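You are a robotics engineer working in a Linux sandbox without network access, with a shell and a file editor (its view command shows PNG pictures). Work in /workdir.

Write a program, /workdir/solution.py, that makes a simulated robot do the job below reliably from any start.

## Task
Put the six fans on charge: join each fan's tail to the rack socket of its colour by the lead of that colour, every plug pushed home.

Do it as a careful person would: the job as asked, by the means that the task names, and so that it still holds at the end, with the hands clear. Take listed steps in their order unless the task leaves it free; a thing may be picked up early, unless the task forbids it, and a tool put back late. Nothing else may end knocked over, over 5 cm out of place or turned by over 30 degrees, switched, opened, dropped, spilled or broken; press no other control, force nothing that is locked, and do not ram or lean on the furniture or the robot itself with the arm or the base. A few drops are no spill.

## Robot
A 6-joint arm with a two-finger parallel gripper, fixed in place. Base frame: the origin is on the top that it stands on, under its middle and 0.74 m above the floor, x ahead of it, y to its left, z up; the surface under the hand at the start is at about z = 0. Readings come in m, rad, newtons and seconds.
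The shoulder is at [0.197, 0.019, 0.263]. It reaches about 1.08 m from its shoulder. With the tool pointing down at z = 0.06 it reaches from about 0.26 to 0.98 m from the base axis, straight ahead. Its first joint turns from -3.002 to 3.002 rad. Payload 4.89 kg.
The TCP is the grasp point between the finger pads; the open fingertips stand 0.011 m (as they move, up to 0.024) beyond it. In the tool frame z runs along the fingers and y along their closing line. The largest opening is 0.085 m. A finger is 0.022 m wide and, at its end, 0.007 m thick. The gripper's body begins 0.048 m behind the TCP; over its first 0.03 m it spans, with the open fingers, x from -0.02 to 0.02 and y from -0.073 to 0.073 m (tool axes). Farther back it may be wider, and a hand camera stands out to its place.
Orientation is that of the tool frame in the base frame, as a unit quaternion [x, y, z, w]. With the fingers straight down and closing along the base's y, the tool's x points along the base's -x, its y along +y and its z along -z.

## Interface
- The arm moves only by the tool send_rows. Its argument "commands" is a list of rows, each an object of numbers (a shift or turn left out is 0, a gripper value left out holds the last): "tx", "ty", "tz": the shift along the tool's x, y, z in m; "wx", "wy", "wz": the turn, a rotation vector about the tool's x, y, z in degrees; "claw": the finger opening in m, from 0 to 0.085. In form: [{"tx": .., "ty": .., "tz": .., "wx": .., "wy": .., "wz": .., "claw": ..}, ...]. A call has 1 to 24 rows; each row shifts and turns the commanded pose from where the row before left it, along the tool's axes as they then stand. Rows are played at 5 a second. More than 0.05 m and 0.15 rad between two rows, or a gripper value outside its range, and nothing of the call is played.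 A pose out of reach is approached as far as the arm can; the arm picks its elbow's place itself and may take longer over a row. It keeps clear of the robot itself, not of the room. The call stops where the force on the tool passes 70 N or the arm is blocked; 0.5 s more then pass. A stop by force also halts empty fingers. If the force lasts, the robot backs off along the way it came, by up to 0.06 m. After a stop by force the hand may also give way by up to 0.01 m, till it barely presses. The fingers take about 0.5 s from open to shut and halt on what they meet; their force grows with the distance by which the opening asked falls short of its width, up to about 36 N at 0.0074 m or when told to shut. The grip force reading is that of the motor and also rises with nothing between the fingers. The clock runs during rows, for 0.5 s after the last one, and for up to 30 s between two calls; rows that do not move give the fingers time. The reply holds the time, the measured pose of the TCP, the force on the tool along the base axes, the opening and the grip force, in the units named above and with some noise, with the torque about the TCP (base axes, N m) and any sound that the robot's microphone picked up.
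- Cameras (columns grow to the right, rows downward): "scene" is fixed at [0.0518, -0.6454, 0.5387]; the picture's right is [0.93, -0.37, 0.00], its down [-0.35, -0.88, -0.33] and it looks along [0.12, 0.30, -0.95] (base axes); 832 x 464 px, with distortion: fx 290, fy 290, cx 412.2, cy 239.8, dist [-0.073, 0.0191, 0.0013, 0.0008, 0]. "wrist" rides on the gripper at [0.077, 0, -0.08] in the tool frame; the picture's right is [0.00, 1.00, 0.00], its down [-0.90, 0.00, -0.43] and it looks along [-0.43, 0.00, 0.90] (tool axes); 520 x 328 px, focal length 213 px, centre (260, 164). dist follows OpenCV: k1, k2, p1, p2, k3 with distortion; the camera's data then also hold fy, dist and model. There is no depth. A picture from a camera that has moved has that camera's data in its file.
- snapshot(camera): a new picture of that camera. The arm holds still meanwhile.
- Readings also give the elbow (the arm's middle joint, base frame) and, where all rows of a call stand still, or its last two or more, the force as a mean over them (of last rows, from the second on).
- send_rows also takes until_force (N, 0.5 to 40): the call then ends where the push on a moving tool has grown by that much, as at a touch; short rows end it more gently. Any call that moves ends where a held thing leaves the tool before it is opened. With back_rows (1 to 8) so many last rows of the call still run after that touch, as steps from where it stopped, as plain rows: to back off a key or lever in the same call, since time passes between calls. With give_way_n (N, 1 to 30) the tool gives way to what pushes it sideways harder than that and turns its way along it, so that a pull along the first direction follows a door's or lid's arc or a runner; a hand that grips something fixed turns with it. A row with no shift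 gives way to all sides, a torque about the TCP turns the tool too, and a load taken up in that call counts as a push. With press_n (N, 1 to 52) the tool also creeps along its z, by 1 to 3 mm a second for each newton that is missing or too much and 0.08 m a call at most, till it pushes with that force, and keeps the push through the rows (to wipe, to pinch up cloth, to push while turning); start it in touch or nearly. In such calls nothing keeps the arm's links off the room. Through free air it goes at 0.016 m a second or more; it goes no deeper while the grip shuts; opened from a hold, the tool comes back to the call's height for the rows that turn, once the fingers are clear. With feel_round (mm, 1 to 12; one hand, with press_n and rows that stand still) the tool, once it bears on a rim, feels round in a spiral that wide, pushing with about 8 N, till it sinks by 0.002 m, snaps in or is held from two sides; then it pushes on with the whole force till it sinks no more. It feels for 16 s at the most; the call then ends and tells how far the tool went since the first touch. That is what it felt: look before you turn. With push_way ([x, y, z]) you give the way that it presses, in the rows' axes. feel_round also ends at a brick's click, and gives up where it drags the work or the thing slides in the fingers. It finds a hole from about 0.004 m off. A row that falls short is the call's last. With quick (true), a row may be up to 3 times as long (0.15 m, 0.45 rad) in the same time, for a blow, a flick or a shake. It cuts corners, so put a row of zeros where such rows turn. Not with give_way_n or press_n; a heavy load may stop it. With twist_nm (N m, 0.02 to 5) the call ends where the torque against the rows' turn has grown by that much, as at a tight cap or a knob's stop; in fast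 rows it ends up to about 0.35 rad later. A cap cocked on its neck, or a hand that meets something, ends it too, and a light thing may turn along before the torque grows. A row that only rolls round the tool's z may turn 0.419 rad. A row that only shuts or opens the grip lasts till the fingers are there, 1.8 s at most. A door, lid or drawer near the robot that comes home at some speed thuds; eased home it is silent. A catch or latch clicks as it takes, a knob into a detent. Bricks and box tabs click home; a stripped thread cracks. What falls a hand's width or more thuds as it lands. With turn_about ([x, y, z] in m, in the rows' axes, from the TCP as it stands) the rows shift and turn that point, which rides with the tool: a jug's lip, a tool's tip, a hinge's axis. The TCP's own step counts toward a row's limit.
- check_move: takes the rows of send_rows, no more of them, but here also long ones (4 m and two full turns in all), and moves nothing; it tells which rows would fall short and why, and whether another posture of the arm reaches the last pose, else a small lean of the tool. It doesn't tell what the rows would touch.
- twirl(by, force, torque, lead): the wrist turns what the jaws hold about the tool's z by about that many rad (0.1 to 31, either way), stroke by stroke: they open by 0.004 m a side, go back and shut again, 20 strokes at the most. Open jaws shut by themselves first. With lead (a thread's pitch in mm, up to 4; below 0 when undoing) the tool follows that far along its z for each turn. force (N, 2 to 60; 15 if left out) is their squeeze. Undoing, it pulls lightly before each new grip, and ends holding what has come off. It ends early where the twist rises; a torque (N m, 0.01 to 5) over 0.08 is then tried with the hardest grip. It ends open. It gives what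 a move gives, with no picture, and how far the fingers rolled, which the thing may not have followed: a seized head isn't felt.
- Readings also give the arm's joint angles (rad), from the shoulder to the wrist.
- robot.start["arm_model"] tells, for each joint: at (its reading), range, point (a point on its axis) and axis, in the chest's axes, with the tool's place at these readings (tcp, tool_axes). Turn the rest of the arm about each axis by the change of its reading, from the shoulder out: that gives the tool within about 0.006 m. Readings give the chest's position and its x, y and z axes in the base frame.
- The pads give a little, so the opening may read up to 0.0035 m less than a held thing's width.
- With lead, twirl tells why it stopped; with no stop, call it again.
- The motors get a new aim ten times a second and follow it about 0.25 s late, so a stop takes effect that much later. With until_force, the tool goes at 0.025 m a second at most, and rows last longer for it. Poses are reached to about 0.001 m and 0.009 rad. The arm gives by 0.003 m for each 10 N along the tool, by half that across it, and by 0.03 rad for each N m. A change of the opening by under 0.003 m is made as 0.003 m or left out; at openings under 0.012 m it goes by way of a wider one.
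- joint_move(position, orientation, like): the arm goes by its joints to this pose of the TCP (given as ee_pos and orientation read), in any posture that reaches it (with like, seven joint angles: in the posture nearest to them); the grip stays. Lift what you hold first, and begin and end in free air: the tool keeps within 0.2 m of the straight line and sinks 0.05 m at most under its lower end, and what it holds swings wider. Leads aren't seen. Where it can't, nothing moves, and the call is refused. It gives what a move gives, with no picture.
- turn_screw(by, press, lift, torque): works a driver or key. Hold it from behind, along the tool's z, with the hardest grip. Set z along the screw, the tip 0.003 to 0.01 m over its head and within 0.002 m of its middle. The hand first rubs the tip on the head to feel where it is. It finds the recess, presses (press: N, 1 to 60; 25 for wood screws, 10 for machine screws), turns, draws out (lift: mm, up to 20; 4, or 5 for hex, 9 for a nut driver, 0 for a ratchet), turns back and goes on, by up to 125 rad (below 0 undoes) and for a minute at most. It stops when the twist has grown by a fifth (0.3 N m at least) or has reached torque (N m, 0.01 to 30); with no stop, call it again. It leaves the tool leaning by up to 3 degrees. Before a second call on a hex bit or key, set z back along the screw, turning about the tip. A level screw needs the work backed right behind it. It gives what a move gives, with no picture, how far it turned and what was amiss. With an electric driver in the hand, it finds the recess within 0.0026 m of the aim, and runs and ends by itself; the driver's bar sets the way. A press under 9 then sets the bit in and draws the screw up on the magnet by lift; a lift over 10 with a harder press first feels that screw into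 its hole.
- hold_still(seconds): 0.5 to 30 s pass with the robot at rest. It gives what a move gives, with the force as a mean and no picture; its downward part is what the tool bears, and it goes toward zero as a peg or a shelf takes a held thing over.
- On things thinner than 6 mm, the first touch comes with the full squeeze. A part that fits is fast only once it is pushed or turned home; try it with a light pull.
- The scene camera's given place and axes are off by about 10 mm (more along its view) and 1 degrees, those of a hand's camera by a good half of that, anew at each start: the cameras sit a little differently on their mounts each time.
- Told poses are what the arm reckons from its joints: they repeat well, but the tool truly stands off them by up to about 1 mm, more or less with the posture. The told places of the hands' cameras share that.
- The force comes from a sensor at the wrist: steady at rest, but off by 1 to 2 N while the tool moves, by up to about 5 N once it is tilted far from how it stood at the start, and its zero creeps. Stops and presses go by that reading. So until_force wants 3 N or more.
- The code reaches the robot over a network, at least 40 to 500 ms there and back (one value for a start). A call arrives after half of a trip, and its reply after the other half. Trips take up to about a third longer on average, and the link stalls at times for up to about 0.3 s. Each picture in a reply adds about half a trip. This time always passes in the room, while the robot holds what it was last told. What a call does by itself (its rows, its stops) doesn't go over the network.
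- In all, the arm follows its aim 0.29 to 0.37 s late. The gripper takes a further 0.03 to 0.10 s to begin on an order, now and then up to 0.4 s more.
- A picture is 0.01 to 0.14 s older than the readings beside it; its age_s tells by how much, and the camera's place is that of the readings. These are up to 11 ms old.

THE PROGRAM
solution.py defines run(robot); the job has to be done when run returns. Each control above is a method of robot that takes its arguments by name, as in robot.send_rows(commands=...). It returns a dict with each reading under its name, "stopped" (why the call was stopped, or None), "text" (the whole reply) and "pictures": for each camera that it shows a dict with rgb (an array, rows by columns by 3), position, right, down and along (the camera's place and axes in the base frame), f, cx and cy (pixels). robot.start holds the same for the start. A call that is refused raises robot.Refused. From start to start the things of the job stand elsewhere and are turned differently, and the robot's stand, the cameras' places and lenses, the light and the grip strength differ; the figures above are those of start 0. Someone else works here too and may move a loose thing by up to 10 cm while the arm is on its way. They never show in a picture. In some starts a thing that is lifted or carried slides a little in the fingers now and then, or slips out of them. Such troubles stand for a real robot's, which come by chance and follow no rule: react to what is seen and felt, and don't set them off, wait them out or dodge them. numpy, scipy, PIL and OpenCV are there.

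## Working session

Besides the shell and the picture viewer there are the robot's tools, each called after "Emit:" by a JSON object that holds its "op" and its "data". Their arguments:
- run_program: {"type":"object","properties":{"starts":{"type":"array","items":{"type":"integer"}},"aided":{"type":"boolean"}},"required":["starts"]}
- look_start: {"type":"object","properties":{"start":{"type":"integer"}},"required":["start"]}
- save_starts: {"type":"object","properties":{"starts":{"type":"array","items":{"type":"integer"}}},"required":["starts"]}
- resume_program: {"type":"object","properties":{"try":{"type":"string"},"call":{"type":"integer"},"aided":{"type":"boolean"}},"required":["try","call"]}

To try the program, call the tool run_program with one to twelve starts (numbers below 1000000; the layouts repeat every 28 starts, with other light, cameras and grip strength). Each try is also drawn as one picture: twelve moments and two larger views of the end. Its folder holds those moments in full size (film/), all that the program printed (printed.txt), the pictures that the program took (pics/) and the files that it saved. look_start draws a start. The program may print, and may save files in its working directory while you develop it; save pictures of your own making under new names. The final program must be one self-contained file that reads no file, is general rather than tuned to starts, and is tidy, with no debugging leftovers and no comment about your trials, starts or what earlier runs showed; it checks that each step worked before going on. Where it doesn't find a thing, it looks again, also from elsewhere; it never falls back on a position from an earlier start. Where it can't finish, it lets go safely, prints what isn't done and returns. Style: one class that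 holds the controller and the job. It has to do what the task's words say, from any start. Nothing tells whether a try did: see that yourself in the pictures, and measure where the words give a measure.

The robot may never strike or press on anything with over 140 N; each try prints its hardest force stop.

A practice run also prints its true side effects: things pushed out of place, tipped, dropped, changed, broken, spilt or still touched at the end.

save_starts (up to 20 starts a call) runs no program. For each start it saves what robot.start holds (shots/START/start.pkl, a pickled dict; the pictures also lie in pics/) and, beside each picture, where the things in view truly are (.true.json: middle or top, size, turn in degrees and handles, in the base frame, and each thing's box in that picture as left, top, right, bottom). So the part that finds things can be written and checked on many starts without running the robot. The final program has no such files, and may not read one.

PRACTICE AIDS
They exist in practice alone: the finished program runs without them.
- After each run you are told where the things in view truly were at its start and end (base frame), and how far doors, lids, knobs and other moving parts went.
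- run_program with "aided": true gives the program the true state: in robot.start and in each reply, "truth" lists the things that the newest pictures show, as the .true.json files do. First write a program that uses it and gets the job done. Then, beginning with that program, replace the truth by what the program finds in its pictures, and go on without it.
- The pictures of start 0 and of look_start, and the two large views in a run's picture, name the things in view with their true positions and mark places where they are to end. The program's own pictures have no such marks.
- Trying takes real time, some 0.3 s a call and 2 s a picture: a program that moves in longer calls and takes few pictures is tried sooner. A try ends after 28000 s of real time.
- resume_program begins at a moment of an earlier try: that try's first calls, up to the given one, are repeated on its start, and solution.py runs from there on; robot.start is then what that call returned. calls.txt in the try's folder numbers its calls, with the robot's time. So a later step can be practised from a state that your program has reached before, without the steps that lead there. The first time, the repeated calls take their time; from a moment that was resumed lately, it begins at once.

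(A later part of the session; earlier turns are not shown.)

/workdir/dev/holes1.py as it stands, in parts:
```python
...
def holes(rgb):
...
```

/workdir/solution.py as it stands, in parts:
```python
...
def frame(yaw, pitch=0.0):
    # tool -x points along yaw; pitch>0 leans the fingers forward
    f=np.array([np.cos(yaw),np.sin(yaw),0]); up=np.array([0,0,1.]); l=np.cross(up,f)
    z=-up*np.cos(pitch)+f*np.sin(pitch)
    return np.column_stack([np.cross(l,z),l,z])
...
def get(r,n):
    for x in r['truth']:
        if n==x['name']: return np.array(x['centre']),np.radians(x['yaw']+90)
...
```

View /workdir/dev/a.png

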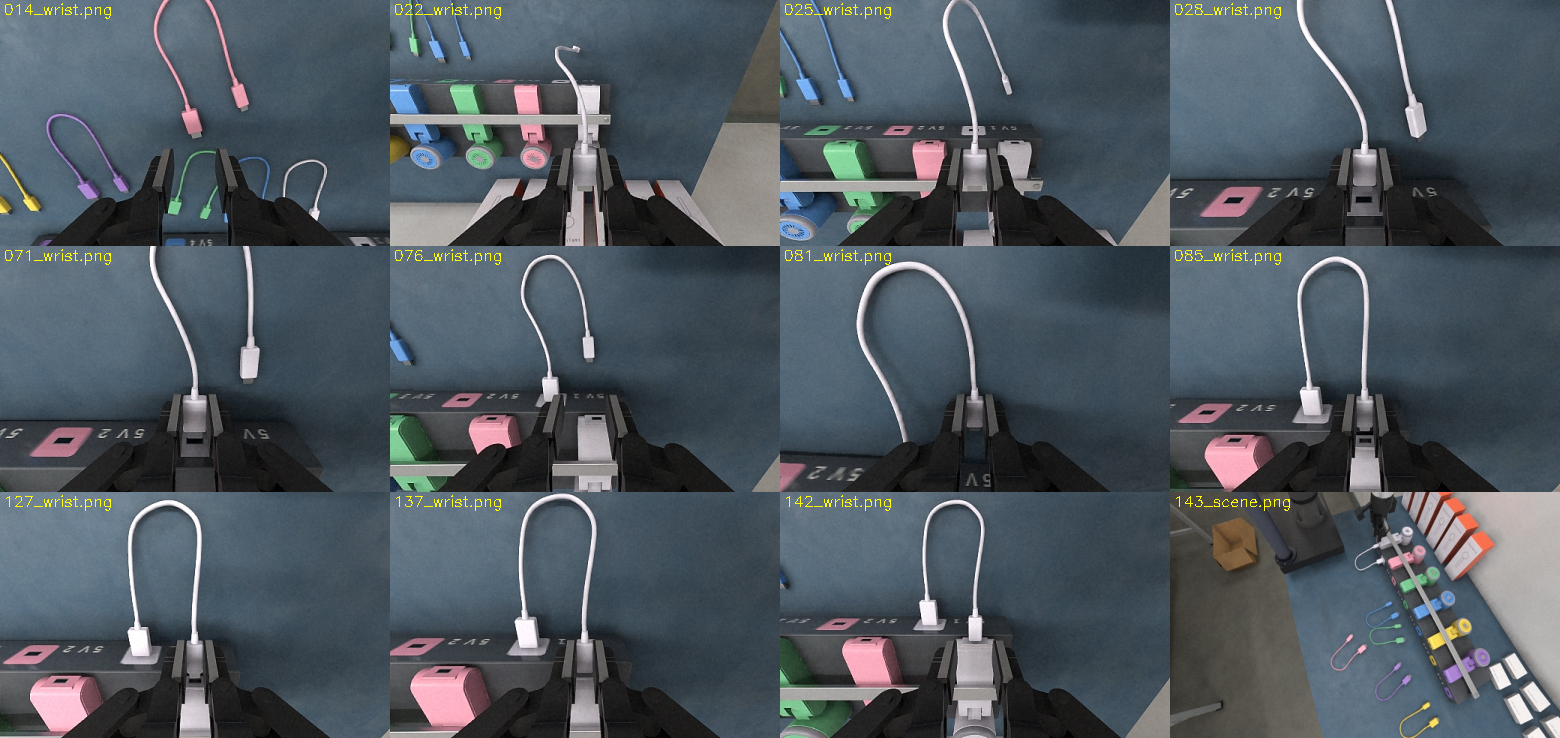

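```bash
cd /workdir
cat > dev/col.py <<'E'
import pickle,json,numpy as np,cv2
D={}
for s in range(28):
    d=pickle.load(open(f'shots/{s}/start.pkl','rb'))
    for cam in ('wrist','scene'):
        p=d['pictures'][cam];rgb=p['rgb']
        for t in json.load(open(f'shots/{s}/pics/000_{cam}.true.json'))['things']:
            if not t['name'].startswith('large'): continue
            l,tp,r,b=t['box']; u,v=(l+r)//2,(tp+b)//2
            if not(25<u<rgb.shape[1]-25 and 25<v<rgb.shape[0]-25) or (r-l)*(b-tp)<150: continue
            c=np.median(rgb[v-1:v+2,u-1:u+2].reshape(-1,3),0); bg=np.median(rgb[v-25:v+25,u-25:u+25].reshape(-1,3),0)
            if c.max()<80: continue
            D.setdefault((cam,t['name'].split()[1]),[]).append(np.r_[c,c.max()/bg.max()]); D.setdefault((cam,'table'),[]).append(np.r_[bg,1])
for k in sorted(D):
    a=np.array(D[k]); h=cv2.cvtColor((a[None,:,:3]/255).astype(np.float32),cv2.COLOR_RGB2HSV)[0]
    if k[1]=='pink': h[:,0]=(h[:,0]+180)%360-180
    P=lambda x,n=0:np.percentile(x,[2,15,50,85,98]).round(n)
    print(k,len(a),np.median(a,0)[:3],'H',P(h[:,0]),'S',P(h[:,1],2),'V',P(h[:,2]*255),'rel',P(a[:,3],1))
E
python3 dev/col.py
```

```text
Traceback (most recent call last):
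  File "/workdir/dev/col.py", line 9, in <module>
    l,tp,r,b=t['box']; u,v=(l+r)//2,(tp+b)//2
             ~^^^^^^^
KeyError: 'box'
```

```bash
cd /workdir; sed -i "s/if not t\['name'\].startswith('large'): continue/if not t['name'].startswith('large') or 'box' not in t: continue/" dev/col.py; python3 dev/col.py
```

```text
('scene', 'blue') 22 [123.  175.  244.5] H [202. 209. 214. 215. 215.] S [0.3  0.42 0.49 0.54 0.57] V [170. 208. 244. 255. 255.] rel [1.5 1.7 1.9 2.  2.3]
('scene', 'green') 24 [140.5 218.  173.5] H [137. 140. 147. 153. 157.] S [0.25 0.3  0.35 0.39 0.41] V [138. 192. 218. 236. 255.] rel [1.4 1.6 1.7 1.8 1.9]
('scene', 'pink') 22 [242.5 177.5 201. ] H [-46. -39. -25. -17. -14.] S [0.14 0.19 0.27 0.32 0.33] V [188. 199. 242. 254. 255.] rel [1.7 1.8 2.1 2.3 2.4]
('scene', 'table') 115 [ 85. 105. 124.] H [203. 207. 209. 212. 215.] S [0.23 0.29 0.32 0.36 0.42] V [ 70. 102. 124. 147. 165.] rel [1. 1. 1. 1. 1.]
('scene', 'white') 25 [246. 247. 254.] H [  0.   0. 225. 284. 351.] S [0.   0.   0.03 0.06 0.12] V [198. 233. 254. 255. 255.] rel [1.6 1.8 2.1 2.3 2.5]
('scene', 'yellow') 22 [253.  234.5 128. ] H [46. 49. 55. 59. 61.] S [0.31 0.39 0.49 0.62 0.66] V [187. 223. 253. 255. 255.] rel [1.5 1.6 1.8 2.1 2.6]
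('wrist', 'blue') 13 [117. 171. 226.] H [210. 212. 213. 214. 214.] S [0.4  0.42 0.49 0.55 0.55] V [200. 209. 226. 254. 255.] rel [1.6 1.7 2.  2.2 2.2]
('wrist', 'green') 14 [143.  215.5 167. ] H [134. 139. 141. 145. 153.] S [0.31 0.33 0.36 0.38 0.39] V [176. 190. 216. 241. 251.] rel [1.6 1.7 1.7 1.8 1.9]
('wrist', 'pink') 11 [236. 169. 193.] H [-27. -26. -21. -15. -14.] S [0.21 0.25 0.29 0.33 0.34] V [181. 212. 236. 254. 255.] rel [1.9 2.  2.2 2.4 2.6]
('wrist', 'table') 63 [ 84. 102. 118.] H [203. 206. 209. 212. 214.] S [0.22 0.27 0.3  0.35 0.39] V [ 82.  99. 118. 145. 159.] rel [1. 1. 1. 1. 1.]
('wrist', 'white') 15 [242. 235. 245.] H [  0.   0. 236. 284. 323.] S [0.   0.   0.04 0.05 0.08] V [223. 225. 245. 255. 255.] rel [1.7 1.8 2.2 2.4 2.6]
('wrist', 'yellow') 10 [253.5 245.  132. ] H [52. 52. 56. 60. 60.] S [0.35 0.42 0.48 0.54 0.56] V [228. 232. 254. 255. 255.] rel [1.5 1.7 1.8 1.9 2.1]
```

```bash
cd /workdir; mkdir -p src
cat > src/a_head.py <<'E'
"""Puts six fans on charge: each lead's large plug goes into the rack socket of its
colour and its small plug into the tail of the fan of that colour.

Lengths are in m and angles in rad. The rack frame has its origin on the table under
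the middle of the row of sockets, x into the rack's face, y to the left and z up.
"""
from types import SimpleNamespace

import cv2
import numpy as np
from scipy.optimize import least_squares
from scipy.spatial.transform import Rotation

COLOURS = ("white", "pink", "green", "blue", "yellow", "purple")
UP = np.array([0.0, 0.0, 1.0])

# The rack, in its own frame: a socket and a fan's port for each colour, left to right.
HOLES = {(colour, kind): np.array([0.0, 0.275 - 0.110 * i + aside, height])
         for i, colour in enumerate(COLOURS)
         for kind, aside, height in (("large", 0.0, 0.026), ("small", 0.053, 0.060))}
FAN_TOP = 0.074

# The arm and its hand.
FIRST_JOINT = np.array([0.06, 0.0, 0.263])
WRIST_BEHIND, WRIST_ASIDE, WRIST_LINK = 0.242, 0.133, 0.100
SPAN = (0.158, 0.810)      # from the shoulder to the first wrist joint
ROLL_RANGE = 3.02          # of the last joint, either way
CAMERA = np.array([0.077, 0.0, -0.080])
FINGERTIP = 0.0233         # beyond the TCP, when nearly shut
CLEAR = 0.118              # TCP height at which the fingers pass over everything


def turn(vector):
    return Rotation.from_rotvec(vector).as_matrix()


def wrap(angle):
    return (angle + np.pi) % (2 * np.pi) - np.pi


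def heading(yaw):
    return np.array([np.cos(yaw), np.sin(yaw), 0.0])


def tool_axes(yaw, lean=0.0):
    """Fingers down, camera looking towards yaw; lean tips the fingers that way."""
    left = heading(yaw + np.pi / 2)
    along = heading(yaw) * np.sin(lean) - UP * np.cos(lean)
    return np.column_stack([np.cross(left, along), left, along])


def yaw_of(axes):
    return np.arctan2(-axes[0, 1], axes[1, 1])


class Trouble(Exception):
    """A step that did not work."""


class FanCharger:
    """The controller and the job."""

    def __init__(self, robot):
        self.robot = robot
        self.reading = robot.start
        self.aim, self.aim_axes = self.measured()
        self.mount = np.zeros(6)
        self.origin, self.yaw = np.zeros(3), 0.0
        self.holes = {key: place.copy() for key, place in HOLES.items()}

E
cat > src/b_motion.py <<'E'
    # ------------------------------------------------------------------ motion

    def measured(self):
        return (np.array(self.reading["ee_pos"], float),
                Rotation.from_quat(self.reading["orientation"]).as_matrix())

    def to_base(self, point):
        return self.origin + np.asarray(point, float) @ turn(UP * self.yaw).T

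    def to_rack(self, point):
        return (np.asarray(point, float) - self.origin) @ turn(UP * self.yaw)

    def pose(self, point, yaw=0.0, lean=0.0):
        """A pose of the tool in the base frame, from its place in the rack frame."""
        return self.to_base(point), tool_axes(self.yaw + yaw, lean)

    @staticmethod
    def within_reach(position, axes):
        """The position, moved towards or away from the arm's foot until it is in reach."""
        wrist = position - WRIST_BEHIND * axes[:, 2] - FIRST_JOINT
        near, far = (np.hypot(np.sqrt(max(span ** 2 - wrist[2] ** 2, 0.012 ** 2)) + WRIST_LINK,
                              WRIST_ASIDE) for span in SPAN)
        radius = np.hypot(*wrist[:2])
        outward = np.array([wrist[0], wrist[1], 0.0]) / radius
        return position + outward * (np.clip(radius, max(near, 0.25), far) - radius)

    @staticmethod
    def roll_joint(position, axes):
        """The last joint's angle at a pose with the fingers roughly down."""
        wrist = position - WRIST_BEHIND * axes[:, 2] - FIRST_JOINT
        aside = np.arcsin(min(1.0, WRIST_ASIDE / np.hypot(*wrist[:2])))
        return wrap(np.arctan2(wrist[1], wrist[0]) - aside - yaw_of(axes))

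    def rows_to(self, poses):
        """One row for each pose, starting from the present aim."""
        rows, position, axes = [], self.aim, self.aim_axes
        for next_position, next_axes in poses:
            shift = axes.T @ (next_position - position)
            twist = np.degrees(Rotation.from_matrix(axes.T @ next_axes).as_rotvec())
            rows.append(dict(zip(("tx", "ty", "tz", "wx", "wy", "wz"),
                                 map(float, np.r_[shift, twist]))))
            position, axes = next_position, next_axes
        return rows

    def path(self, goals, step, exact):
        """Short steps through the goals, turning the way round that the wrist allows."""
        poses, (position, axes) = [], (self.aim, self.aim_axes)
        for goal, goal_axes in goals:
            if not exact:
                goal = self.within_reach(goal, goal_axes)
            swing = wrap(yaw_of(goal_axes) - yaw_of(axes))
            rolled = self.roll_joint(goal, goal_axes) - self.roll_joint(position, axes)
            if abs(rolled) > 1.0 and abs(rolled + swing) > np.pi:
                swing -= 2 * np.pi * np.sign(swing)
            tilt = Rotation.from_matrix(axes.T @ turn(-UP * swing) @ goal_axes).as_rotvec()
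            count = int(np.ceil(max(np.linalg.norm(goal - position) / step, 1,
                                    (abs(swing) + np.linalg.norm(tilt)) / min(0.14, 4 * step + 0.03))))
            for part in np.arange(1, count + 1) / count:
                between = position + part * (goal - position)
                between_axes = turn(UP * swing * part) @ axes @ turn(tilt * part)
                poses.append((between if exact else self.within_reach(between, between_axes),
                              between_axes))
            position, axes = poses[-1]
        evened, last = [], self.aim
        for position, axes in poses:
            count = int(np.linalg.norm(position - last) / 0.049) + 1
            evened += [(last + (position - last) * (i + 1) / count, axes) for i in range(count)]
            last = position
        return evened

    def move(self, *goals, claw=None, step=0.04, rest=0, exact=False, **options):
        """Moves through the goals; tells whether the tool got there unhindered."""
        poses = self.path(goals, step, exact)
        poses += [poses[-1] if poses else (self.aim, self.aim_axes)] * rest
        for first in range(0, len(poses), 24):
            batch = poses[first:first + 24]
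            rows = self.rows_to(batch)
            if claw is not None:
                rows[0]["claw"] = float(claw)
            self.reading = self.robot.send_rows(commands=rows, **options)
            if not self.follow(batch):
                return False
        return True

    def follow(self, poses):
        """Keeps the aim in step with the robot's after a call; False if it ended early."""
        position, axes = self.measured()
        start, (self.aim, self.aim_axes) = self.aim, poses[-1]
        off = position - self.aim
        twist = Rotation.from_matrix(self.aim_axes.T @ axes).as_rotvec()
        if self.reading["stopped"]:
            way = self.aim - start
            straight = np.linalg.norm(twist) < 0.06 and np.linalg.norm(way) > 1e-4
            along = start + way * ((position - start) @ way) / (way @ way) if straight else position
            if straight and np.linalg.norm(along - position) < 0.004:
                self.aim = along
            else:
                self.aim, self.aim_axes = position, axes
            return False
        if np.linalg.norm(self.reading["contact_force"]) > 5.0:
            return True
        short = np.linalg.norm(off) > 0.004 or np.linalg.norm(twist) > 0.025
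        trust = 1.0 if short else 0.3
        self.aim, self.aim_axes = self.aim + trust * off, self.aim_axes @ turn(trust * twist)
        return not short

    def grip(self, opening):
        self.move(claw=opening, rest=2)
        return self.reading["finger_gap"]

    def reaches(self, *poses):
        """Whether the arm can take these poses one after the other."""
        if any(abs(self.roll_joint(*pose)) > ROLL_RANGE for pose in poses):
            return False
        lead_in = self.path(poses[:1], 0.04, False)
        lead_in = lead_in[::len(lead_in) // 12 + 1]
        return "would fall short" not in self.robot.check_move(
            commands=self.rows_to(lead_in + list(poses)))

    def travel(self, goal, **options):
        """Goes to a pose in free air, rising first and sinking last."""
        height = max(CLEAR, min(self.aim[2], goal[0][2]))
        goals = [goal]
        if goal[0][2] < height - 0.002:
            goals.insert(0, (np.r_[goal[0][:2], height], goal[1]))
        if self.aim[2] < height - 0.002:
            goals.insert(0, (np.r_[self.aim[:2], height], self.aim_axes))
        return self.move(*goals, **options)

    # ----------------------------------------------------------------- cameras

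    def as_view(self, picture, on_hand):
        return SimpleNamespace(
            rgb=picture["rgb"], position=np.array(picture["position"], float),
            axes=np.column_stack([picture["right"], picture["down"], picture["along"]]),
            focal=np.array([picture["f"], picture.get("fy", picture["f"])]),
            centre=np.array([picture["cx"], picture["cy"]]) - 0.5,
            dist=picture.get("dist"), on_hand=on_hand, gap=self.reading["finger_gap"], seen=None)

    def look(self, camera="wrist"):
        return self.as_view(self.robot.snapshot(camera=camera)["pictures"][camera],
                            camera == "wrist")

    def eye(self, view):
        """A view's true place and axes, with the hand camera's mounting error taken out."""
        if not view.on_hand:
            return view.position, view.axes
        return view.position + view.axes @ self.mount[:3], view.axes @ turn(self.mount[3:])

    def project(self, view, points):
        """Pixels of points given in the base frame; far outside for those out of view."""
        position, axes = self.eye(view)
        local = (points - position) @ axes
        flat = local[..., :2] / np.maximum(local[..., 2:], 1e-3)
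        if view.dist is not None:
            k1, k2, p1, p2, k3 = view.dist
            x, y = flat[..., 0], flat[..., 1]
            r2 = np.minimum(x * x + y * y, 3.5)
            radial = 1 + r2 * (k1 + r2 * (k2 + r2 * k3))
            flat = np.stack([x * radial + 2 * p1 * x * y + p2 * (r2 + 2 * x * x),
                             y * radial + 2 * p2 * x * y + p1 * (r2 + 2 * y * y)], -1)
        return np.where(local[..., 2:] > 0.01, flat * view.focal + view.centre, -1e4)

    def sample(self, view, image, points, outside=0, mode=cv2.INTER_LINEAR):
        """An image of this view, read off at a grid of points in the base frame."""
        pixels = np.clip(self.project(view, points), -1e4, 1e4).astype(np.float32)
        return cv2.remap(image, pixels[..., 0], pixels[..., 1], mode,
                         borderMode=cv2.BORDER_CONSTANT, borderValue=outside)

E
cat > src/c_rack.py <<'E'
    # ---------------------------------------------------------------- the rack

    @staticmethod
    def hue_masks(rgb):
        """Rough masks of the five bright colours, for a first search in the whole room."""
        hue, strength, value = cv2.split(cv2.cvtColor(rgb.astype(np.float32) / 255, cv2.COLOR_RGB2HSV))
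        bright = value > 0.42
        return {"pink": bright & ((hue > 315) | (hue < 2)) & (strength > 0.14) & (strength < 0.6),
                "green": bright & (hue > 115) & (hue < 165) & (strength > 0.2),
                "blue": (value > 0.6) & (hue > 200) & (hue < 225) & (strength > 0.42),
                "yellow": bright & (hue > 40) & (hue < 68) & (strength > 0.3),
                "purple": bright & (hue > 250) & (hue < 300) & (strength > 0.2)}

    def match_fans(self, views):
        """Lays the row of fans over the views: (about how many match, origin, yaw)."""
        cell, count = 0.008, 300
        ticks = (np.arange(count) - count / 2) * cell
        grid = np.stack([*np.meshgrid(ticks, ticks, indexing="ij"), np.full((count, count), FAN_TOP)], -1)
        maps = {}
        for view in views:
            for colour, mask in self.hue_masks(view.rgb).items():
                flat = self.sample(view, cv2.GaussianBlur(mask.astype(np.float32), (0, 0), 1.0), grid)
                maps[colour] = np.maximum(maps.get(colour, 0), cv2.GaussianBlur(flat, (0, 0), 0.7))
        maps = {colour: np.pad(flat, 60) for colour, flat in maps.items()}
        marks = [(depth, 0.0, 0.2) for depth in (0.01, 0.035, 0.075, 0.125, 0.15)]
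        marks += [(-0.035, 0.0, -0.15), (0.04, 0.055, -0.3), (0.04, -0.055, -0.3)]
        best = (0.0, None, None)
        for yaw in np.radians(np.arange(0, 360, 2.0)):
            score = np.zeros((count, count), np.float32)
            for colour, flat in maps.items():
                fan = 0.0
                for depth, aside, weight in marks:
                    spot = depth * heading(yaw) + (HOLES[colour, "small"][1] + aside) * heading(yaw + np.pi / 2)
                    i, j = np.round(spot[:2] / cell).astype(int) + 60
                    fan = fan + weight * flat[i:i + count, j:j + count]
                score += np.minimum(fan / 0.6, 1.0) * 0.8 + fan * 0.2
            i, j = np.unravel_index(score.argmax(), score.shape)
            if score[i, j] > best[0]:
                best = (float(score[i, j]), np.array([ticks[i], ticks[j], 0.0]), yaw)
        return best

    def swing_to(self, position, axes):
        """Goes to a far pose high up, in an arc round the arm's foot."""
        height = max(self.aim[2], position[2])
        start, end = (complex(*(place - FIRST_JOINT)[:2]) for place in (self.aim, position))
        rolls = self.roll_joint(self.aim, self.aim_axes), self.roll_joint(position, axes)
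        goals = [(np.r_[self.aim[:2], height], self.aim_axes)]
        for part in np.linspace(0, 1, 7)[1:]:
            spot = np.exp((1 - part) * np.log(start) + part * np.log(end))
            place = np.array([spot.real + FIRST_JOINT[0], spot.imag + FIRST_JOINT[1], height])
            roll = (1 - part) * rolls[0] + part * rolls[1]
            goals.append((place, tool_axes(self.roll_joint(place, tool_axes(0.0)) - roll)))
        return self.move(*goals, (position, axes))

    def find_rack(self):
        """Finds the rack roughly, and ends looking down on it."""
        views = [self.as_view(picture, name == "wrist")
                 for name, picture in self.robot.start["pictures"].items()]
        rolls = [-2.4, -1.2, 0.0, 1.2, 2.4]
        for _ in range(9):
            score, origin, yaw = self.match_fans(views)
            if score >= 2.0:
                self.origin, self.yaw = origin, yaw
                self.swing_to(*self.pose((-0.09, 0.0, 0.32)))
                views = [self.look(), self.look("scene")]
                score, origin, yaw = self.match_fans(views[:1])
                if score >= 3.0:
                    self.origin, self.yaw = origin, yaw
                    return
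                if self.match_fans(views)[0] >= 2.0:
                    continue
            if not rolls:
                break
            place = np.r_[self.aim[:2], 0.42]
            yaw = self.roll_joint(place, tool_axes(0.0)) - rolls.pop()
            self.move((place, self.aim_axes), (place, tool_axes(yaw, 0.3)))
            views += [self.look(), self.look("scene")]
        raise Trouble("the rack was not found")

    @staticmethod
    def dark_holes(rgb):
        """The middles of small black patches that have a bright surround."""
        value = rgb.max(2).astype(np.float32)
        around = cv2.morphologyEx(value, cv2.MORPH_CLOSE, np.ones((15, 15), np.uint8))
        count, labels, stats, _ = cv2.connectedComponentsWithStats(
            ((value < 0.5 * around) & (around > 70)).astype(np.uint8))
        found = []
        for index in range(1, count):
            left, top, width, height, area = stats[index]
            if (not 12 < area < 500 or min(left, top) < 5
                    or left + width > value.shape[1] - 5 or top + height > value.shape[0] - 5):
                continue
            window = np.s_[top - 4:top + height + 4, left - 4:left + width + 4]
            patch, own = value[window], (labels[window] == index).astype(np.uint8)
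            near, inner, outer = (cv2.dilate(own, np.ones((size, size), np.uint8)) > 0 for size in (3, 5, 7))
            surround = patch[outer & ~inner]
            light, dark = np.median(surround), np.percentile(patch[own > 0], 30)
            if np.percentile(surround, 5) < 0.55 * light or dark > 0.36 * light:
                continue
            weight = np.clip((0.75 * light - patch) / (0.75 * light - dark), 0, 1) * near
            rows, columns = np.indices(patch.shape)
            found.append(np.array([(weight * columns).sum(), (weight * rows).sum()]) / weight.sum()
                         + (left - 4, top - 4))
        return np.array(found).reshape(-1, 2)

    def adjust_rack(self, views, spots):
        """Fits the rack's pose, its holes and the camera's mount to the holes seen."""
        keys = list(HOLES)
        nominal = np.array([HOLES[key] for key in keys])
        start = np.r_[self.origin, self.yaw]

        def apply(values):
            self.mount = values[:6]
            self.origin, self.yaw = start[:3] + values[6:9], start[3] + values[9]
            places = nominal + (values[10:].reshape(-1, 3) if len(values) > 10 else 0.0)
            self.holes = dict(zip(keys, places))
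            return [self.project(view, self.to_base(places)) for view in views]

        def misfit(values, pairs, slack):
            pixels = apply(values)
            errors = np.array([pixels[i][hole] - spot for i, hole, spot in pairs]).ravel()
            errors = errors / np.sqrt(1 + np.abs(errors) / slack)
            doubt = np.r_[[0.006] * 3, [0.012] * 3, 0.1, 0.1, 0.003, 0.3, [0.0004] * (len(values) - 10)]
            return np.r_[errors / 0.3, values / doubt]

        values = np.r_[self.mount, np.zeros(4)]
        for gate, slack in ((35, 3.0), (14, 1.0), (5, 0.5), (2.5, 0.5)):
            pairs = []
            for i, pixels in enumerate(apply(values)):
                for hole, pixel in enumerate(pixels):
                    apart = np.linalg.norm(spots[i] - pixel, axis=1)
                    if len(apart) and apart.min() < gate:
                        pairs.append((i, hole, spots[i][apart.argmin()]))
            if len(pairs) < 20:
                apply(np.zeros(10))
                return False
            if gate < 3:
                values = np.r_[values, np.zeros(nominal.size)]
            values = least_squares(misfit, values, args=(pairs, slack), x_scale=0.001, max_nfev=25).x
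        apply(values)
        return len({hole for _, hole, _ in pairs}) >= 9

    def measure_rack(self):
        """Looks at the holes from many sides, which also calibrates the hand camera."""
        stations = [(-0.05, 0.24, 0.12, 0.0, 0.0), (-0.03, 0.17, 0.12, 0.0, 0.6),
                    (-0.03, 0.08, 0.13, -0.6, 0.3), (-0.05, 0.02, 0.12, 0.0, 0.0),
                    (-0.03, -0.03, 0.13, 0.6, 0.3), (-0.03, -0.15, 0.12, 0.0, 0.6),
                    (-0.05, -0.20, 0.12, 0.0, 0.0), (-0.04, -0.14, 0.13, -0.5, 0.0)]
        views, spots = [], []
        for shift in (0.0, 0.04):
            for x, y, z, yaw, lean in stations:
                goal = self.pose((x - shift / 2, y - shift, z), yaw, lean)
                if abs(self.roll_joint(*goal)) < ROLL_RANGE:
                    self.travel(goal, claw=0.085, rest=1)
                    views.append(self.look())
                    spots.append(self.dark_holes(views[-1].rgb))
            if self.adjust_rack(views, spots):
                return
        raise Trouble("the rack's sockets were not found")

E
cat > dev/build.sh <<'E'
cd /workdir; cat src/[a-y]_*.py > solution.py; if [ -n "$1" ]; then cat $1 >> solution.py; else cat src/z_run.py >> solution.py; fi; python3 -c "import ast;ast.parse(open('solution.py').read())"
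E
cat > dev/t_collect.py <<'E'

import pickle,time
class Dev(FanCharger):
    def look(self,camera='wrist'):
        r=self.robot.snapshot(camera=camera)
        v=self.as_view(r['pictures'][camera],camera=='wrist'); v.truth=r.get('truth'); self.log.append(v); return v
    def match_fans(self,views):
        t=time.time(); b=super().match_fans(views); print('match',len(views),np.round(b[0],2),b[1],b[2] and np.degrees(b[2]),'%.1fs'%(time.time()-t)); return b
    def follow(self,poses):
        ok=super().follow(poses)
        if not ok: print('SHORT',self.to_rack(poses[-1][0]).round(3),self.to_rack(self.aim).round(3),self.reading['stopped'],self.reading.get('would fall short'))
        return ok
def run(robot):
    d=Dev(robot); d.log=[]
    try:
        d.find_rack(); d.measure_rack()
        print('rack',d.origin.round(4),np.degrees(d.yaw).round(2),'mount',(d.mount[:3]*1e3).round(1),np.degrees(d.mount[3:]).round(2),'dev',np.abs([d.holes[k]-HOLES[k] for k in HOLES]).max(0).round(4))
        n=len(d.log)
        for y in (-0.22,0.0,0.22):
            d.travel(d.pose((-0.12,y,0.22),0,-0.25),claw=0.0,rest=1); d.look()
        for y in (0.28,0.16,0.04,-0.08,-0.2,-0.3):
            d.travel(d.pose((-0.06,y,0.12)),rest=1); d.look()
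        d.travel(d.pose((-0.08,0,0.12)))
        for c,k,back in (('white','small',0.017),('white','large',0.02),('purple','large',0.02)):
            h=d.holes[c,k]
            print(c,k,[(l,d.reaches(d.pose(h+(-0.05,0,0.1),0,l),d.pose(h+(-0.04,0,0.02),0,l),d.pose(h+(-back,0,0.02),0,l))) for l in (0,0.25,-0.25)])
        h=d.holes['white','small']
        for x,y in ((-0.06,-0.008),(-0.09,-0.008),(-0.06,0.015)):
            print('pick',x,y,[(l,d.reaches(d.pose((x,h[1]+y,0.12),0,l),d.pose((x,h[1]+y,0.024),0,l))) for l in (0,0.25,-0.25)])
    except Trouble as e: print('TROUBLE',e)
    pickle.dump(dict(views=d.log,n=n,mount=d.mount,origin=d.origin,yaw=d.yaw,holes=d.holes),open('log.pkl','wb'))
E
bash dev/build.sh dev/t_collect.py
cat > dev/t0.py <<'E'
import pickle,sys,time,json,numpy as np
sys.path.insert(0,'.')
import solution as S
from types import SimpleNamespace as NS
for s in range(28):
    st=pickle.load(open(f'shots/{s}/start.pkl','rb'))
    c=S.FanCharger(NS(start=st)); t=time.time()
    b=c.match_fans([c.as_view(p,n=='wrist') for n,p in st['pictures'].items()])
    print(s,round(b[0],1),b[1][:2].round(2),round(np.degrees(b[2])),end=' | ' if s%4<3 else '\n')
print(time.time()-t)
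E
python3 dev/t0.py
```

```text
0 4.8 [ 0.31 -0.55] 0 | 1 4.1 [ 0.3  -0.58] 2 | 2 4.7 [ 0.5  -0.31] 272 | 3 4.9 [ 0.33 -0.62] 0
4 4.5 [ 0.31 -0.55] 0 | 5 4.9 [0.08 0.55] 180 | 6 4.6 [ 0.31 -0.58] 0 | 7 4.4 [0.14 0.48] 178
8 4.9 [0.1  0.57] 182 | 9 4.8 [ 0.3  -0.55] 358 | 10 4.9 [ 0.3  -0.62] 0 | 11 4.9 [0.22 0.66] 136
12 2.3 [ 0.58 -0.26] 46 | 13 4.8 [ 0.51 -0.26] 268 | 14 4.9 [ 0.31 -0.59] 0 | 15 4.8 [ 0.3  -0.54] 2
16 2.9 [ 0.28 -0.55] 358 | 17 4.7 [0.18 0.63] 134 | 18 4.2 [0.2  0.63] 134 | 19 3.5 [0.2  0.64] 136
20 4.7 [0.22 0.57] 134 | 21 4.8 [0.19 0.62] 134 | 22 4.9 [ 0.31 -0.58] 0 | 23 4.2 [0.11 0.6 ] 180
24 3.5 [ 0.3  -0.58] 2 | 25 4.9 [ 0.33 -0.58] 0 | 26 4.5 [ 0.47 -0.25] 268 | 27 4.3 [0.1  0.54] 182
0.44673824310302734
```

Emit:
{"op": "run_program", "data": {"starts": [5,7,12,20,26,15], "aided": true}}

```text
start 5: the program ran to its end; ended at 55 s after 57 calls; force stops 0; side effects: none; picture: runs/011_start5/film.png
truly, at the start (base frame, m): white lead middle [0.304, 0.41, 0.003]; small white plug middle [0.226, 0.394, 0.004], turned 82.0 degrees; large white plug middle [0.234, 0.447, 0.005], turned 82.0 degrees; pink lead middle [0.3, 0.339, 0.002]; small pink plug middle [0.25, 0.277, 0.004], turned 122.0 degrees; large pink plug middle [0.223, 0.323, 0.005], turned 122.0 degrees; green lead middle [0.262, 0.647, 0.002]; small green plug middle [0.21, 0.587, 0.004], turned 121.0 degrees; large green plug middle [0.184, 0.633, 0.005], turned 121.0 degrees; blue lead middle [0.249, 0.453, 0.002]; small blue plug middle [0.17, 0.457, 0.004], turned 68.0 degrees; large blue plug middle [0.19, 0.506, 0.005], turned 68.0 degrees; yellow lead middle [0.231, 0.842, 0.002]; small yellow plug middle [0.16, 0.807, 0.004], turned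 98.0 degrees; large yellow plug middle [0.153, 0.86, 0.005], turned 98.0 degrees; purple lead middle [0.238, 0.714, 0.002]
truly, at the end (base frame, m): white lead middle [0.304, 0.41, 0.003]; small white plug middle [0.226, 0.394, 0.004], turned 82.0 degrees; large white plug middle [0.234, 0.447, 0.005], turned 82.0 degrees; pink lead middle [0.3, 0.339, 0.002]; small pink plug middle [0.25, 0.277, 0.004], turned 122.0 degrees; large pink plug middle [0.223, 0.323, 0.005], turned 122.0 degrees; green lead middle [0.262, 0.647, 0.002]; small green plug middle [0.21, 0.587, 0.004], turned 121.0 degrees; large green plug middle [0.184, 0.633, 0.005], turned 121.0 degrees; blue lead middle [0.249, 0.453, 0.002]; small blue plug middle [0.17, 0.457, 0.004], turned 68.0 degrees; large blue plug middle [0.19, 0.506, 0.005], turned 68.0 degrees; yellow lead middle [0.231, 0.842, 0.002]; small yellow plug middle [0.16, 0.807, 0.004], turned 98.0 degrees; large yellow plug middle [0.153, 0.86, 0.005], turned 98.0 degrees; purple lead middle [0.238, 0.714, 0.002]
match 2 4.86 [0.08  0.552 0.   ] 180.0 0.8s
match 1 4.82 [0.08 0.56 0.  ] 180.0 0.7s
rack [0.0968 0.5662 0.0009] 180.38 mount [-0.5 -8.8 -7. ] [-0.14 -0.24 -0.  ] dev [0.0001 0.0001 0.0002]
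white small [(0, False), (0.25, False), (-0.25, False)]
white large [(0, True), (0.25, True), (-0.25, True)]
purple large [(0, True), (0.25, True), (-0.25, True)]
pick -0.06 -0.008 [(0, False), (0.25, True), (-0.25, False)]
pick -0.09 -0.008 [(0, False), (0.25, True), (-0.25, False)]
pick -0.06 0.015 [(0, False), (0.25, False), (-0.25, False)]

start 7: the program ran to its end; ended at 60 s after 57 calls; force stops 0; side effects: none; picture: runs/011_start7/film.png
truly, at the start (base frame, m): white lead middle [0.222, 0.365, 0.002]; small white plug middle [0.148, 0.337, 0.004], turned 92.0 degrees; large white plug middle [0.147, 0.39, 0.005], turned 92.0 degrees; pink lead middle [0.309, 0.318, 0.002]; small pink plug middle [0.249, 0.267, 0.004], turned 112.0 degrees; large pink plug middle [0.23, 0.316, 0.005], turned 112.0 degrees; green lead middle [0.223, 0.603, 0.006]; small green plug middle [0.147, 0.576, 0.004], turned 81.0 degrees; large green plug middle [0.156, 0.628, 0.005], turned 81.0 degrees; blue lead middle [0.25, 0.469, 0.002]; small blue plug middle [0.172, 0.459, 0.004], turned 78.0 degrees; large blue plug middle [0.184, 0.511, 0.005], turned 78.0 degrees; yellow lead middle [0.239, 0.814, 0.002]; large yellow plug middle [0.174, 0.86, 0.005], turned 75.0 degrees; purple lead middle [0.289, 0.654, 0.003]; small purple plug middle [0.217, 0.621, 0.005], turned 95.0 degrees
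truly, at the end (base frame, m): white lead middle [0.222, 0.365, 0.002]; small white plug middle [0.148, 0.337, 0.004], turned 92.0 degrees; large white plug middle [0.147, 0.39, 0.005], turned 92.0 degrees; pink lead middle [0.309, 0.318, 0.002]; small pink plug middle [0.249, 0.267, 0.004], turned 112.0 degrees; large pink plug middle [0.23, 0.316, 0.005], turned 112.0 degrees; green lead middle [0.223, 0.603, 0.006]; small green plug middle [0.147, 0.576, 0.004], turned 81.0 degrees; large green plug middle [0.156, 0.628, 0.005], turned 81.0 degrees; blue lead middle [0.25, 0.469, 0.002]; small blue plug middle [0.172, 0.459, 0.004], turned 78.0 degrees; large blue plug middle [0.184, 0.511, 0.005], turned 78.0 degrees; yellow lead middle [0.239, 0.814, 0.002]; large yellow plug middle [0.174, 0.86, 0.005], turned 75.0 degrees; purple lead middle [0.289, 0.654, 0.003]; small purple plug middle [0.217, 0.621, 0.005], turned 95.0 degrees
match 2 4.38 [0.144 0.48  0.   ] 178.0 0.5s
match 1 4.38 [0.112 0.528 0.   ] 174.0 0.7s
rack [0.0876 0.5194 0.0006] 178.99 mount [ 1.3 -1.9  4.5] [ 0.21  0.35 -0.23] dev [0.0001 0.0001 0.0002]
SHORT [-0.12  0.22  0.22] [-0.12   0.206  0.22 ] None None
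SHORT [-0.062  0.273  0.12 ] [-0.114  0.213  0.211] None None
white small [(0, False), (0.25, False), (-0.25, False)]
white large [(0, False), (0.25, False), (-0.25, False)]
purple large [(0, True), (0.25, True), (-0.25, True)]
pick -0.06 -0.008 [(0, False), (0.25, False), (-0.25, False)]
pick -0.09 -0.008 [(0, False), (0.25, False), (-0.25, False)]
pick -0.06 0.015 [(0, False), (0.25, False), (-0.25, False)]

start 12: the program ran to its end; ended at 50 s after 56 calls; force stops 0; side effects: none; picture: runs/011_start12/film.png
truly, at the start (base frame, m): white lead middle [0.353, -0.158, 0.002]; small white plug middle [0.402, -0.096, 0.004], turned -57.0 degrees; large white plug middle [0.431, -0.141, 0.005], turned -57.0 degrees; pink lead middle [0.291, -0.021, 0.002]; small pink plug middle [0.342, 0.04, 0.004], turned -59.0 degrees; large pink plug middle [0.369, -0.005, 0.005], turned -58.0 degrees; green lead middle [0.546, -0.289, 0.002]; small green plug middle [0.601, -0.232, 0.004], turned -63.0 degrees; large green plug middle [0.624, -0.28, 0.005], turned -63.0 degrees; blue lead middle [0.476, -0.227, 0.002]; small blue plug middle [0.51, -0.156, 0.004], turned -45.0 degrees; large blue plug middle [0.547, -0.194, 0.005], turned -45.0 degrees; yellow lead middle [0.705, -0.439, 0.002]; small yellow plug middle [0.738, -0.366, 0.004], turned -43.0 degrees; large yellow plug middle [0.776, -0.403, 0.005], turned -43.0 degrees; purple lead middle [0.576, -0.406, 0.002]
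truly, at the end (base frame, m): white lead middle [0.353, -0.158, 0.002]; small white plug middle [0.402, -0.096, 0.004], turned -57.0 degrees; large white plug middle [0.431, -0.141, 0.005], turned -57.0 degrees; pink lead middle [0.291, -0.021, 0.002]; green lead middle [0.546, -0.289, 0.002]; small green plug middle [0.601, -0.232, 0.004], turned -63.0 degrees; large green plug middle [0.624, -0.28, 0.005], turned -63.0 degrees; blue lead middle [0.476, -0.227, 0.002]; small blue plug middle [0.51, -0.156, 0.004], turned -45.0 degrees; large blue plug middle [0.547, -0.194, 0.005], turned -45.0 degrees; yellow lead middle [0.705, -0.439, 0.002]; small yellow plug middle [0.738, -0.366, 0.004], turned -43.0 degrees; large yellow plug middle [0.776, -0.403, 0.005], turned -43.0 degrees; purple lead middle [0.576, -0.406, 0.002]; small purple plug middle [0.629, -0.347, 0.004], turned -61.0 degrees; large purple plug middle [0.654, -0.393, 0.005], turned -61.0 degrees
match 2 2.33 [ 0.576 -0.256  0.   ] 46.0 0.8s
match 1 3.4 [ 0.6   -0.208  0.   ] 42.0 0.8s
rack [ 0.6262 -0.1905  0.0009] 44.96 mount [ 2.9  3.5 16.9] [-0.08  0.08  0.21] dev [0.0002 0.0001 0.0001]
white small [(0, True), (0.25, False), (-0.25, True)]
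white large [(0, True), (0.25, True), (-0.25, True)]
purple large [(0, True), (0.25, True), (-0.25, True)]
pick -0.06 -0.008 [(0, True), (0.25, False), (-0.25, True)]
pick -0.09 -0.008 [(0, False), (0.25, False), (-0.25, True)]
pick -0.06 0.015 [(0, False), (0.25, False), (-0.25, True)]

start 20: the program ran to its end; ended at 60 s after 56 calls; force stops 0; side effects: none; picture: runs/011_start20/film.png
truly, at the start (base frame, m): white lead middle [0.157, 0.376, 0.002]; small white plug middle [0.097, 0.429, 0.004], turned 30.0 degrees; large white plug middle [0.144, 0.454, 0.005], turned 30.0 degrees; pink lead middle [0.069, 0.296, 0.002]; small pink plug middle [0.002, 0.339, 0.004], turned 38.0 degrees; large pink plug middle [0.044, 0.371, 0.005], turned 38.0 degrees; green lead middle [0.351, 0.575, 0.002]; small green plug middle [0.272, 0.569, 0.004], turned 75.0 degrees; large green plug middle [0.286, 0.62, 0.005], turned 75.0 degrees; blue lead middle [0.226, 0.461, 0.002]; small blue plug middle [0.157, 0.501, 0.004], turned 41.0 degrees; large blue plug middle [0.198, 0.535, 0.005], turned 41.0 degrees; yellow lead middle [0.459, 0.668, 0.002]; small yellow plug middle [0.419, 0.737, 0.004], turned 11.0 degrees; large yellow plug middle [0.471, 0.747, 0.005], turned 11.0 degrees; purple lead middle [0.419, 0.601, 0.002]
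truly, at the end (base frame, m): white lead middle [0.157, 0.376, 0.002]; small white plug middle [0.097, 0.429, 0.004], turned 30.0 degrees; large white plug middle [0.144, 0.454, 0.005], turned 30.0 degrees; pink lead middle [0.069, 0.296, 0.002]; small pink plug middle [0.002, 0.339, 0.004], turned 38.0 degrees; large pink plug middle [0.044, 0.371, 0.005], turned 38.0 degrees; green lead middle [0.351, 0.575, 0.002]; small green plug middle [0.272, 0.569, 0.004], turned 75.0 degrees; large green plug middle [0.286, 0.62, 0.005], turned 75.0 degrees; blue lead middle [0.226, 0.461, 0.002]; small blue plug middle [0.157, 0.501, 0.004], turned 41.0 degrees; large blue plug middle [0.198, 0.535, 0.005], turned 41.0 degrees; yellow lead middle [0.459, 0.668, 0.002]; small yellow plug middle [0.419, 0.737, 0.004], turned 11.0 degrees; large yellow plug middle [0.471, 0.747, 0.005], turned 11.0 degrees; purple lead middle [0.419, 0.601, 0.002]
match 2 4.74 [0.224 0.568 0.   ] 134.0 0.5s
match 1 3.9 [0.208 0.608 0.   ] 134.0 0.5s
rack [ 1.901e-01  6.127e-01 -1.000e-04] 135.68 mount [2.4 5.2 6.5] [-0.05  0.39 -0.43] dev [0.0002 0.0001 0.0001]
white small [(0, True), (0.25, True), (-0.25, True)]
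white large [(0, True), (0.25, True), (-0.25, True)]
purple large [(0, True), (0.25, True), (-0.25, True)]
pick -0.06 -0.008 [(0, True), (0.25, True), (-0.25, True)]
pick -0.09 -0.008 [(0, True), (0.25, False), (-0.25, True)]
pick -0.06 0.015 [(0, True), (0.25, True), (-0.25, True)]

start 26: the program ran to its end; ended at 45 s after 56 calls; force stops 0; side effects: none; picture: runs/011_start26/film.png
truly, at the start (base frame, m): white lead middle [0.754, -0.131, 0.002]; small white plug middle [0.75, -0.21, 0.004], turned 158.0 degrees; large white plug middle [0.701, -0.19, 0.005], turned 158.0 degrees; pink lead middle [0.83, -0.179, 0.002]; small pink plug middle [0.852, -0.255, 0.004], turned 178.0 degrees; large pink plug middle [0.799, -0.252, 0.005], turned 178.0 degrees; green lead middle [0.477, -0.135, 0.003]; small green plug middle [0.501, -0.209, 0.005], turned 179.0 degrees; large green plug middle [0.454, -0.21, 0.005], turned -178.0 degrees; blue lead middle [0.533, -0.155, 0.004]; small blue plug middle [0.597, -0.202, 0.004], turned -145.0 degrees; large blue plug middle [0.553, -0.231, 0.005], turned -145.0 degrees; yellow lead middle [0.314, -0.102, 0.002]; small yellow plug middle [0.328, -0.18, 0.004], turned 172.0 degrees; large yellow plug middle [0.276, -0.172, 0.005], turned 172.0 degrees; purple lead middle [0.391, -0.193, 0.002]
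truly, at the end (base frame, m): white lead middle [0.754, -0.131, 0.002]; small white plug middle [0.75, -0.21, 0.004], turned 158.0 degrees; large white plug middle [0.701, -0.19, 0.005], turned 158.0 degrees; pink lead middle [0.83, -0.179, 0.002]; small pink plug middle [0.852, -0.255, 0.004], turned 178.0 degrees; large pink plug middle [0.799, -0.252, 0.005], turned 178.0 degrees; green lead middle [0.477, -0.135, 0.003]; small green plug middle [0.501, -0.209, 0.005], turned 179.0 degrees; large green plug middle [0.454, -0.21, 0.005], turned -178.0 degrees; blue lead middle [0.533, -0.155, 0.004]; small blue plug middle [0.597, -0.202, 0.004], turned -145.0 degrees; large blue plug middle [0.553, -0.231, 0.005], turned -145.0 degrees; yellow lead middle [0.314, -0.102, 0.002]; small yellow plug middle [0.328, -0.18, 0.004], turned 172.0 degrees; large yellow plug middle [0.276, -0.172, 0.005], turned 172.0 degrees; purple lead middle [0.391, -0.193, 0.002]
match 2 4.51 [ 0.472 -0.248  0.   ] 268.0 0.6s
match 1 4.16 [ 0.512 -0.32   0.   ] 270.0 0.7s
rack [ 0.4999 -0.3097  0.0008] 269.64 mount [-0.7  1.  -1.4] [ 0.48 -0.67  0.39] dev [0.0002 0.0001 0.0001]
white small [(0, True), (0.25, True), (-0.25, True)]
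white large [(0, True), (0.25, True), (-0.25, True)]
purple large [(0, True), (0.25, False), (-0.25, True)]
pick -0.06 -0.008 [(0, True), (0.25, True), (-0.25, True)]
pick -0.09 -0.008 [(0, True), (0.25, True), (-0.25, True)]
pick -0.06 0.015 [(0, True), (0.25, True), (-0.25, True)]

start 15: the program ran to its end; ended at 42 s after 56 calls; force stops 0; side effects: none; picture: runs/011_start15/film.png
truly, at the start (base frame, m): white lead middle [0.102, -0.462, 0.003]; small white plug middle [0.18, -0.445, 0.004], turned -96.0 degrees; large white plug middle [0.172, -0.498, 0.005], turned -97.0 degrees; pink lead middle [0.116, -0.265, 0.002]; small pink plug middle [0.194, -0.277, 0.004], turned -118.0 degrees; large pink plug middle [0.169, -0.324, 0.005], turned -118.0 degrees; green lead middle [0.136, -0.6, 0.002]; small green plug middle [0.206, -0.563, 0.004], turned -81.0 degrees; large green plug middle [0.213, -0.616, 0.005], turned -81.0 degrees; blue lead middle [0.175, -0.485, 0.003]; small blue plug middle [0.238, -0.432, 0.004], turned -86.0 degrees; large blue plug middle [0.241, -0.485, 0.005], turned -86.0 degrees; yellow lead middle [0.175, -0.863, 0.002]; small yellow plug middle [0.249, -0.834, 0.004], turned -88.0 degrees; large yellow plug middle [0.251, -0.887, 0.005], turned -88.0 degrees; purple lead middle [0.159, -0.695, 0.002]
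truly, at the end (base frame, m): white lead middle [0.102, -0.462, 0.003]; small white plug middle [0.18, -0.445, 0.004], turned -96.0 degrees; large white plug middle [0.172, -0.498, 0.005], turned -97.0 degrees; pink lead middle [0.116, -0.265, 0.002]; small pink plug middle [0.194, -0.277, 0.004], turned -118.0 degrees; large pink plug middle [0.169, -0.324, 0.005], turned -118.0 degrees; green lead middle [0.136, -0.6, 0.002]; small green plug middle [0.206, -0.563, 0.004], turned -81.0 degrees; large green plug middle [0.213, -0.616, 0.005], turned -81.0 degrees; blue lead middle [0.175, -0.485, 0.003]; small blue plug middle [0.238, -0.432, 0.004], turned -86.0 degrees; large blue plug middle [0.241, -0.485, 0.005], turned -86.0 degrees; yellow lead middle [0.175, -0.863, 0.002]; small yellow plug middle [0.249, -0.834, 0.004], turned -88.0 degrees; large yellow plug middle [0.251, -0.887, 0.005], turned -88.0 degrees; purple lead middle [0.159, -0.695, 0.002]
match 2 4.78 [ 0.304 -0.544  0.   ] 2.0 1.0s
match 1 4.68 [ 0.264 -0.552  0.   ] 2.0 0.5s
rack [ 3.004e-01 -5.495e-01 -3.000e-04] 1.48 mount [1.7 0.3 2.2] [-0.08 -0.26 -0.22] dev [0.0002 0.0003 0.0001]
white small [(0, True), (0.25, False), (-0.25, True)]
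white large [(0, True), (0.25, True), (-0.25, True)]
purple large [(0, True), (0.25, True), (-0.25, True)]
pick -0.06 -0.008 [(0, True), (0.25, False), (-0.25, True)]
pick -0.09 -0.008 [(0, False), (0.25, False), (-0.25, True)]
pick -0.06 0.015 [(0, False), (0.25, False), (-0.25, True)]
```

```bash
cd /workdir; for R in $(ls -d runs/* | tail -6); do echo $R; cut -c1-200 $R/printed.txt; done
```

```text
runs/011_start12
match 2 2.33 [ 0.576 -0.256  0.   ] 46.0 0.8s
match 1 3.4 [ 0.6   -0.208  0.   ] 42.0 0.8s
rack [ 0.6262 -0.1905  0.0009] 44.96 mount [ 2.9  3.5 16.9] [-0.08  0.08  0.21] dev [0.0002 0.0001 0.0001]
white small [(0, True), (0.25, False), (-0.25, True)]
white large [(0, True), (0.25, True), (-0.25, True)]
purple large [(0, True), (0.25, True), (-0.25, True)]
pick -0.06 -0.008 [(0, True), (0.25, False), (-0.25, True)]
pick -0.09 -0.008 [(0, False), (0.25, False), (-0.25, True)]
pick -0.06 0.015 [(0, False), (0.25, False), (-0.25, True)]
runs/011_start15
match 2 4.78 [ 0.304 -0.544  0.   ] 2.0 1.0s
match 1 4.68 [ 0.264 -0.552  0.   ] 2.0 0.5s
rack [ 3.004e-01 -5.495e-01 -3.000e-04] 1.48 mount [1.7 0.3 2.2] [-0.08 -0.26 -0.22] dev [0.0002 0.0003 0.0001]
white small [(0, True), (0.25, False), (-0.25, True)]
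white large [(0, True), (0.25, True), (-0.25, True)]
purple large [(0, True), (0.25, True), (-0.25, True)]
pick -0.06 -0.008 [(0, True), (0.25, False), (-0.25, True)]
pick -0.09 -0.008 [(0, False), (0.25, False), (-0.25, True)]
pick -0.06 0.015 [(0, False), (0.25, False), (-0.25, True)]
runs/011_start20
match 2 4.74 [0.224 0.568 0.   ] 134.0 0.5s
match 1 3.9 [0.208 0.608 0.   ] 134.0 0.5s
rack [ 1.901e-01  6.127e-01 -1.000e-04] 135.68 mount [2.4 5.2 6.5] [-0.05  0.39 -0.43] dev [0.0002 0.0001 0.0001]
white small [(0, True), (0.25, True), (-0.25, True)]
white large [(0, True), (0.25, True), (-0.25, True)]
purple large [(0, True), (0.25, True), (-0.25, True)]
pick -0.06 -0.008 [(0, True), (0.25, True), (-0.25, True)]
pick -0.09 -0.008 [(0, True), (0.25, False), (-0.25, True)]
pick -0.06 0.015 [(0, True), (0.25, True), (-0.25, True)]
runs/011_start26
match 2 4.51 [ 0.472 -0.248  0.   ] 268.0 0.6s
match 1 4.16 [ 0.512 -0.32   0.   ] 270.0 0.7s
rack [ 0.4999 -0.3097  0.0008] 269.64 mount [-0.7  1.  -1.4] [ 0.48 -0.67  0.39] dev [0.0002 0.0001 0.0001]
white small [(0, True), (0.25, True), (-0.25, True)]
white large [(0, True), (0.25, True), (-0.25, True)]
purple large [(0, True), (0.25, False), (-0.25, True)]
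pick -0.06 -0.008 [(0, True), (0.25, True), (-0.25, True)]
pick -0.09 -0.008 [(0, True), (0.25, True), (-0.25, True)]
pick -0.06 0.015 [(0, True), (0.25, True), (-0.25, True)]
runs/011_start5
match 2 4.86 [0.08  0.552 0.   ] 180.0 0.8s
match 1 4.82 [0.08 0.56 0.  ] 180.0 0.7s
rack [0.0968 0.5662 0.0009] 180.38 mount [-0.5 -8.8 -7. ] [-0.14 -0.24 -0.  ] dev [0.0001 0.0001 0.0002]
white small [(0, False), (0.25, False), (-0.25, False)]
white large [(0, True), (0.25, True), (-0.25, True)]
purple large [(0, True), (0.25, True), (-0.25, True)]
pick -0.06 -0.008 [(0, False), (0.25, True), (-0.25, False)]
pick -0.09 -0.008 [(0, False), (0.25, True), (-0.25, False)]
pick -0.06 0.015 [(0, False), (0.25, False), (-0.25, False)]
runs/011_start7
match 2 4.38 [0.144 0.48  0.   ] 178.0 0.5s
match 1 4.38 [0.112 0.528 0.   ] 174.0 0.7s
rack [0.0876 0.5194 0.0006] 178.99 mount [ 1.3 -1.9  4.5] [ 0.21  0.35 -0.23] dev [0.0001 0.0001 0.0002]
SHORT [-0.12  0.22  0.22] [-0.12   0.206  0.22 ] None None
SHORT [-0.062  0.273  0.12 ] [-0.114  0.213  0.211] None None
white small [(0, False), (0.25, False), (-0.25, False)]
white large [(0, False), (0.25, False), (-0.25, False)]
purple large [(0, True), (0.25, True), (-0.25, True)]
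pick -0.06 -0.008 [(0, False), (0.25, False), (-0.25, False)]
pick -0.09 -0.008 [(0, False), (0.25, False), (-0.25, False)]
pick -0.06 0.015 [(0, False), (0.25, False), (-0.25, False)]
```

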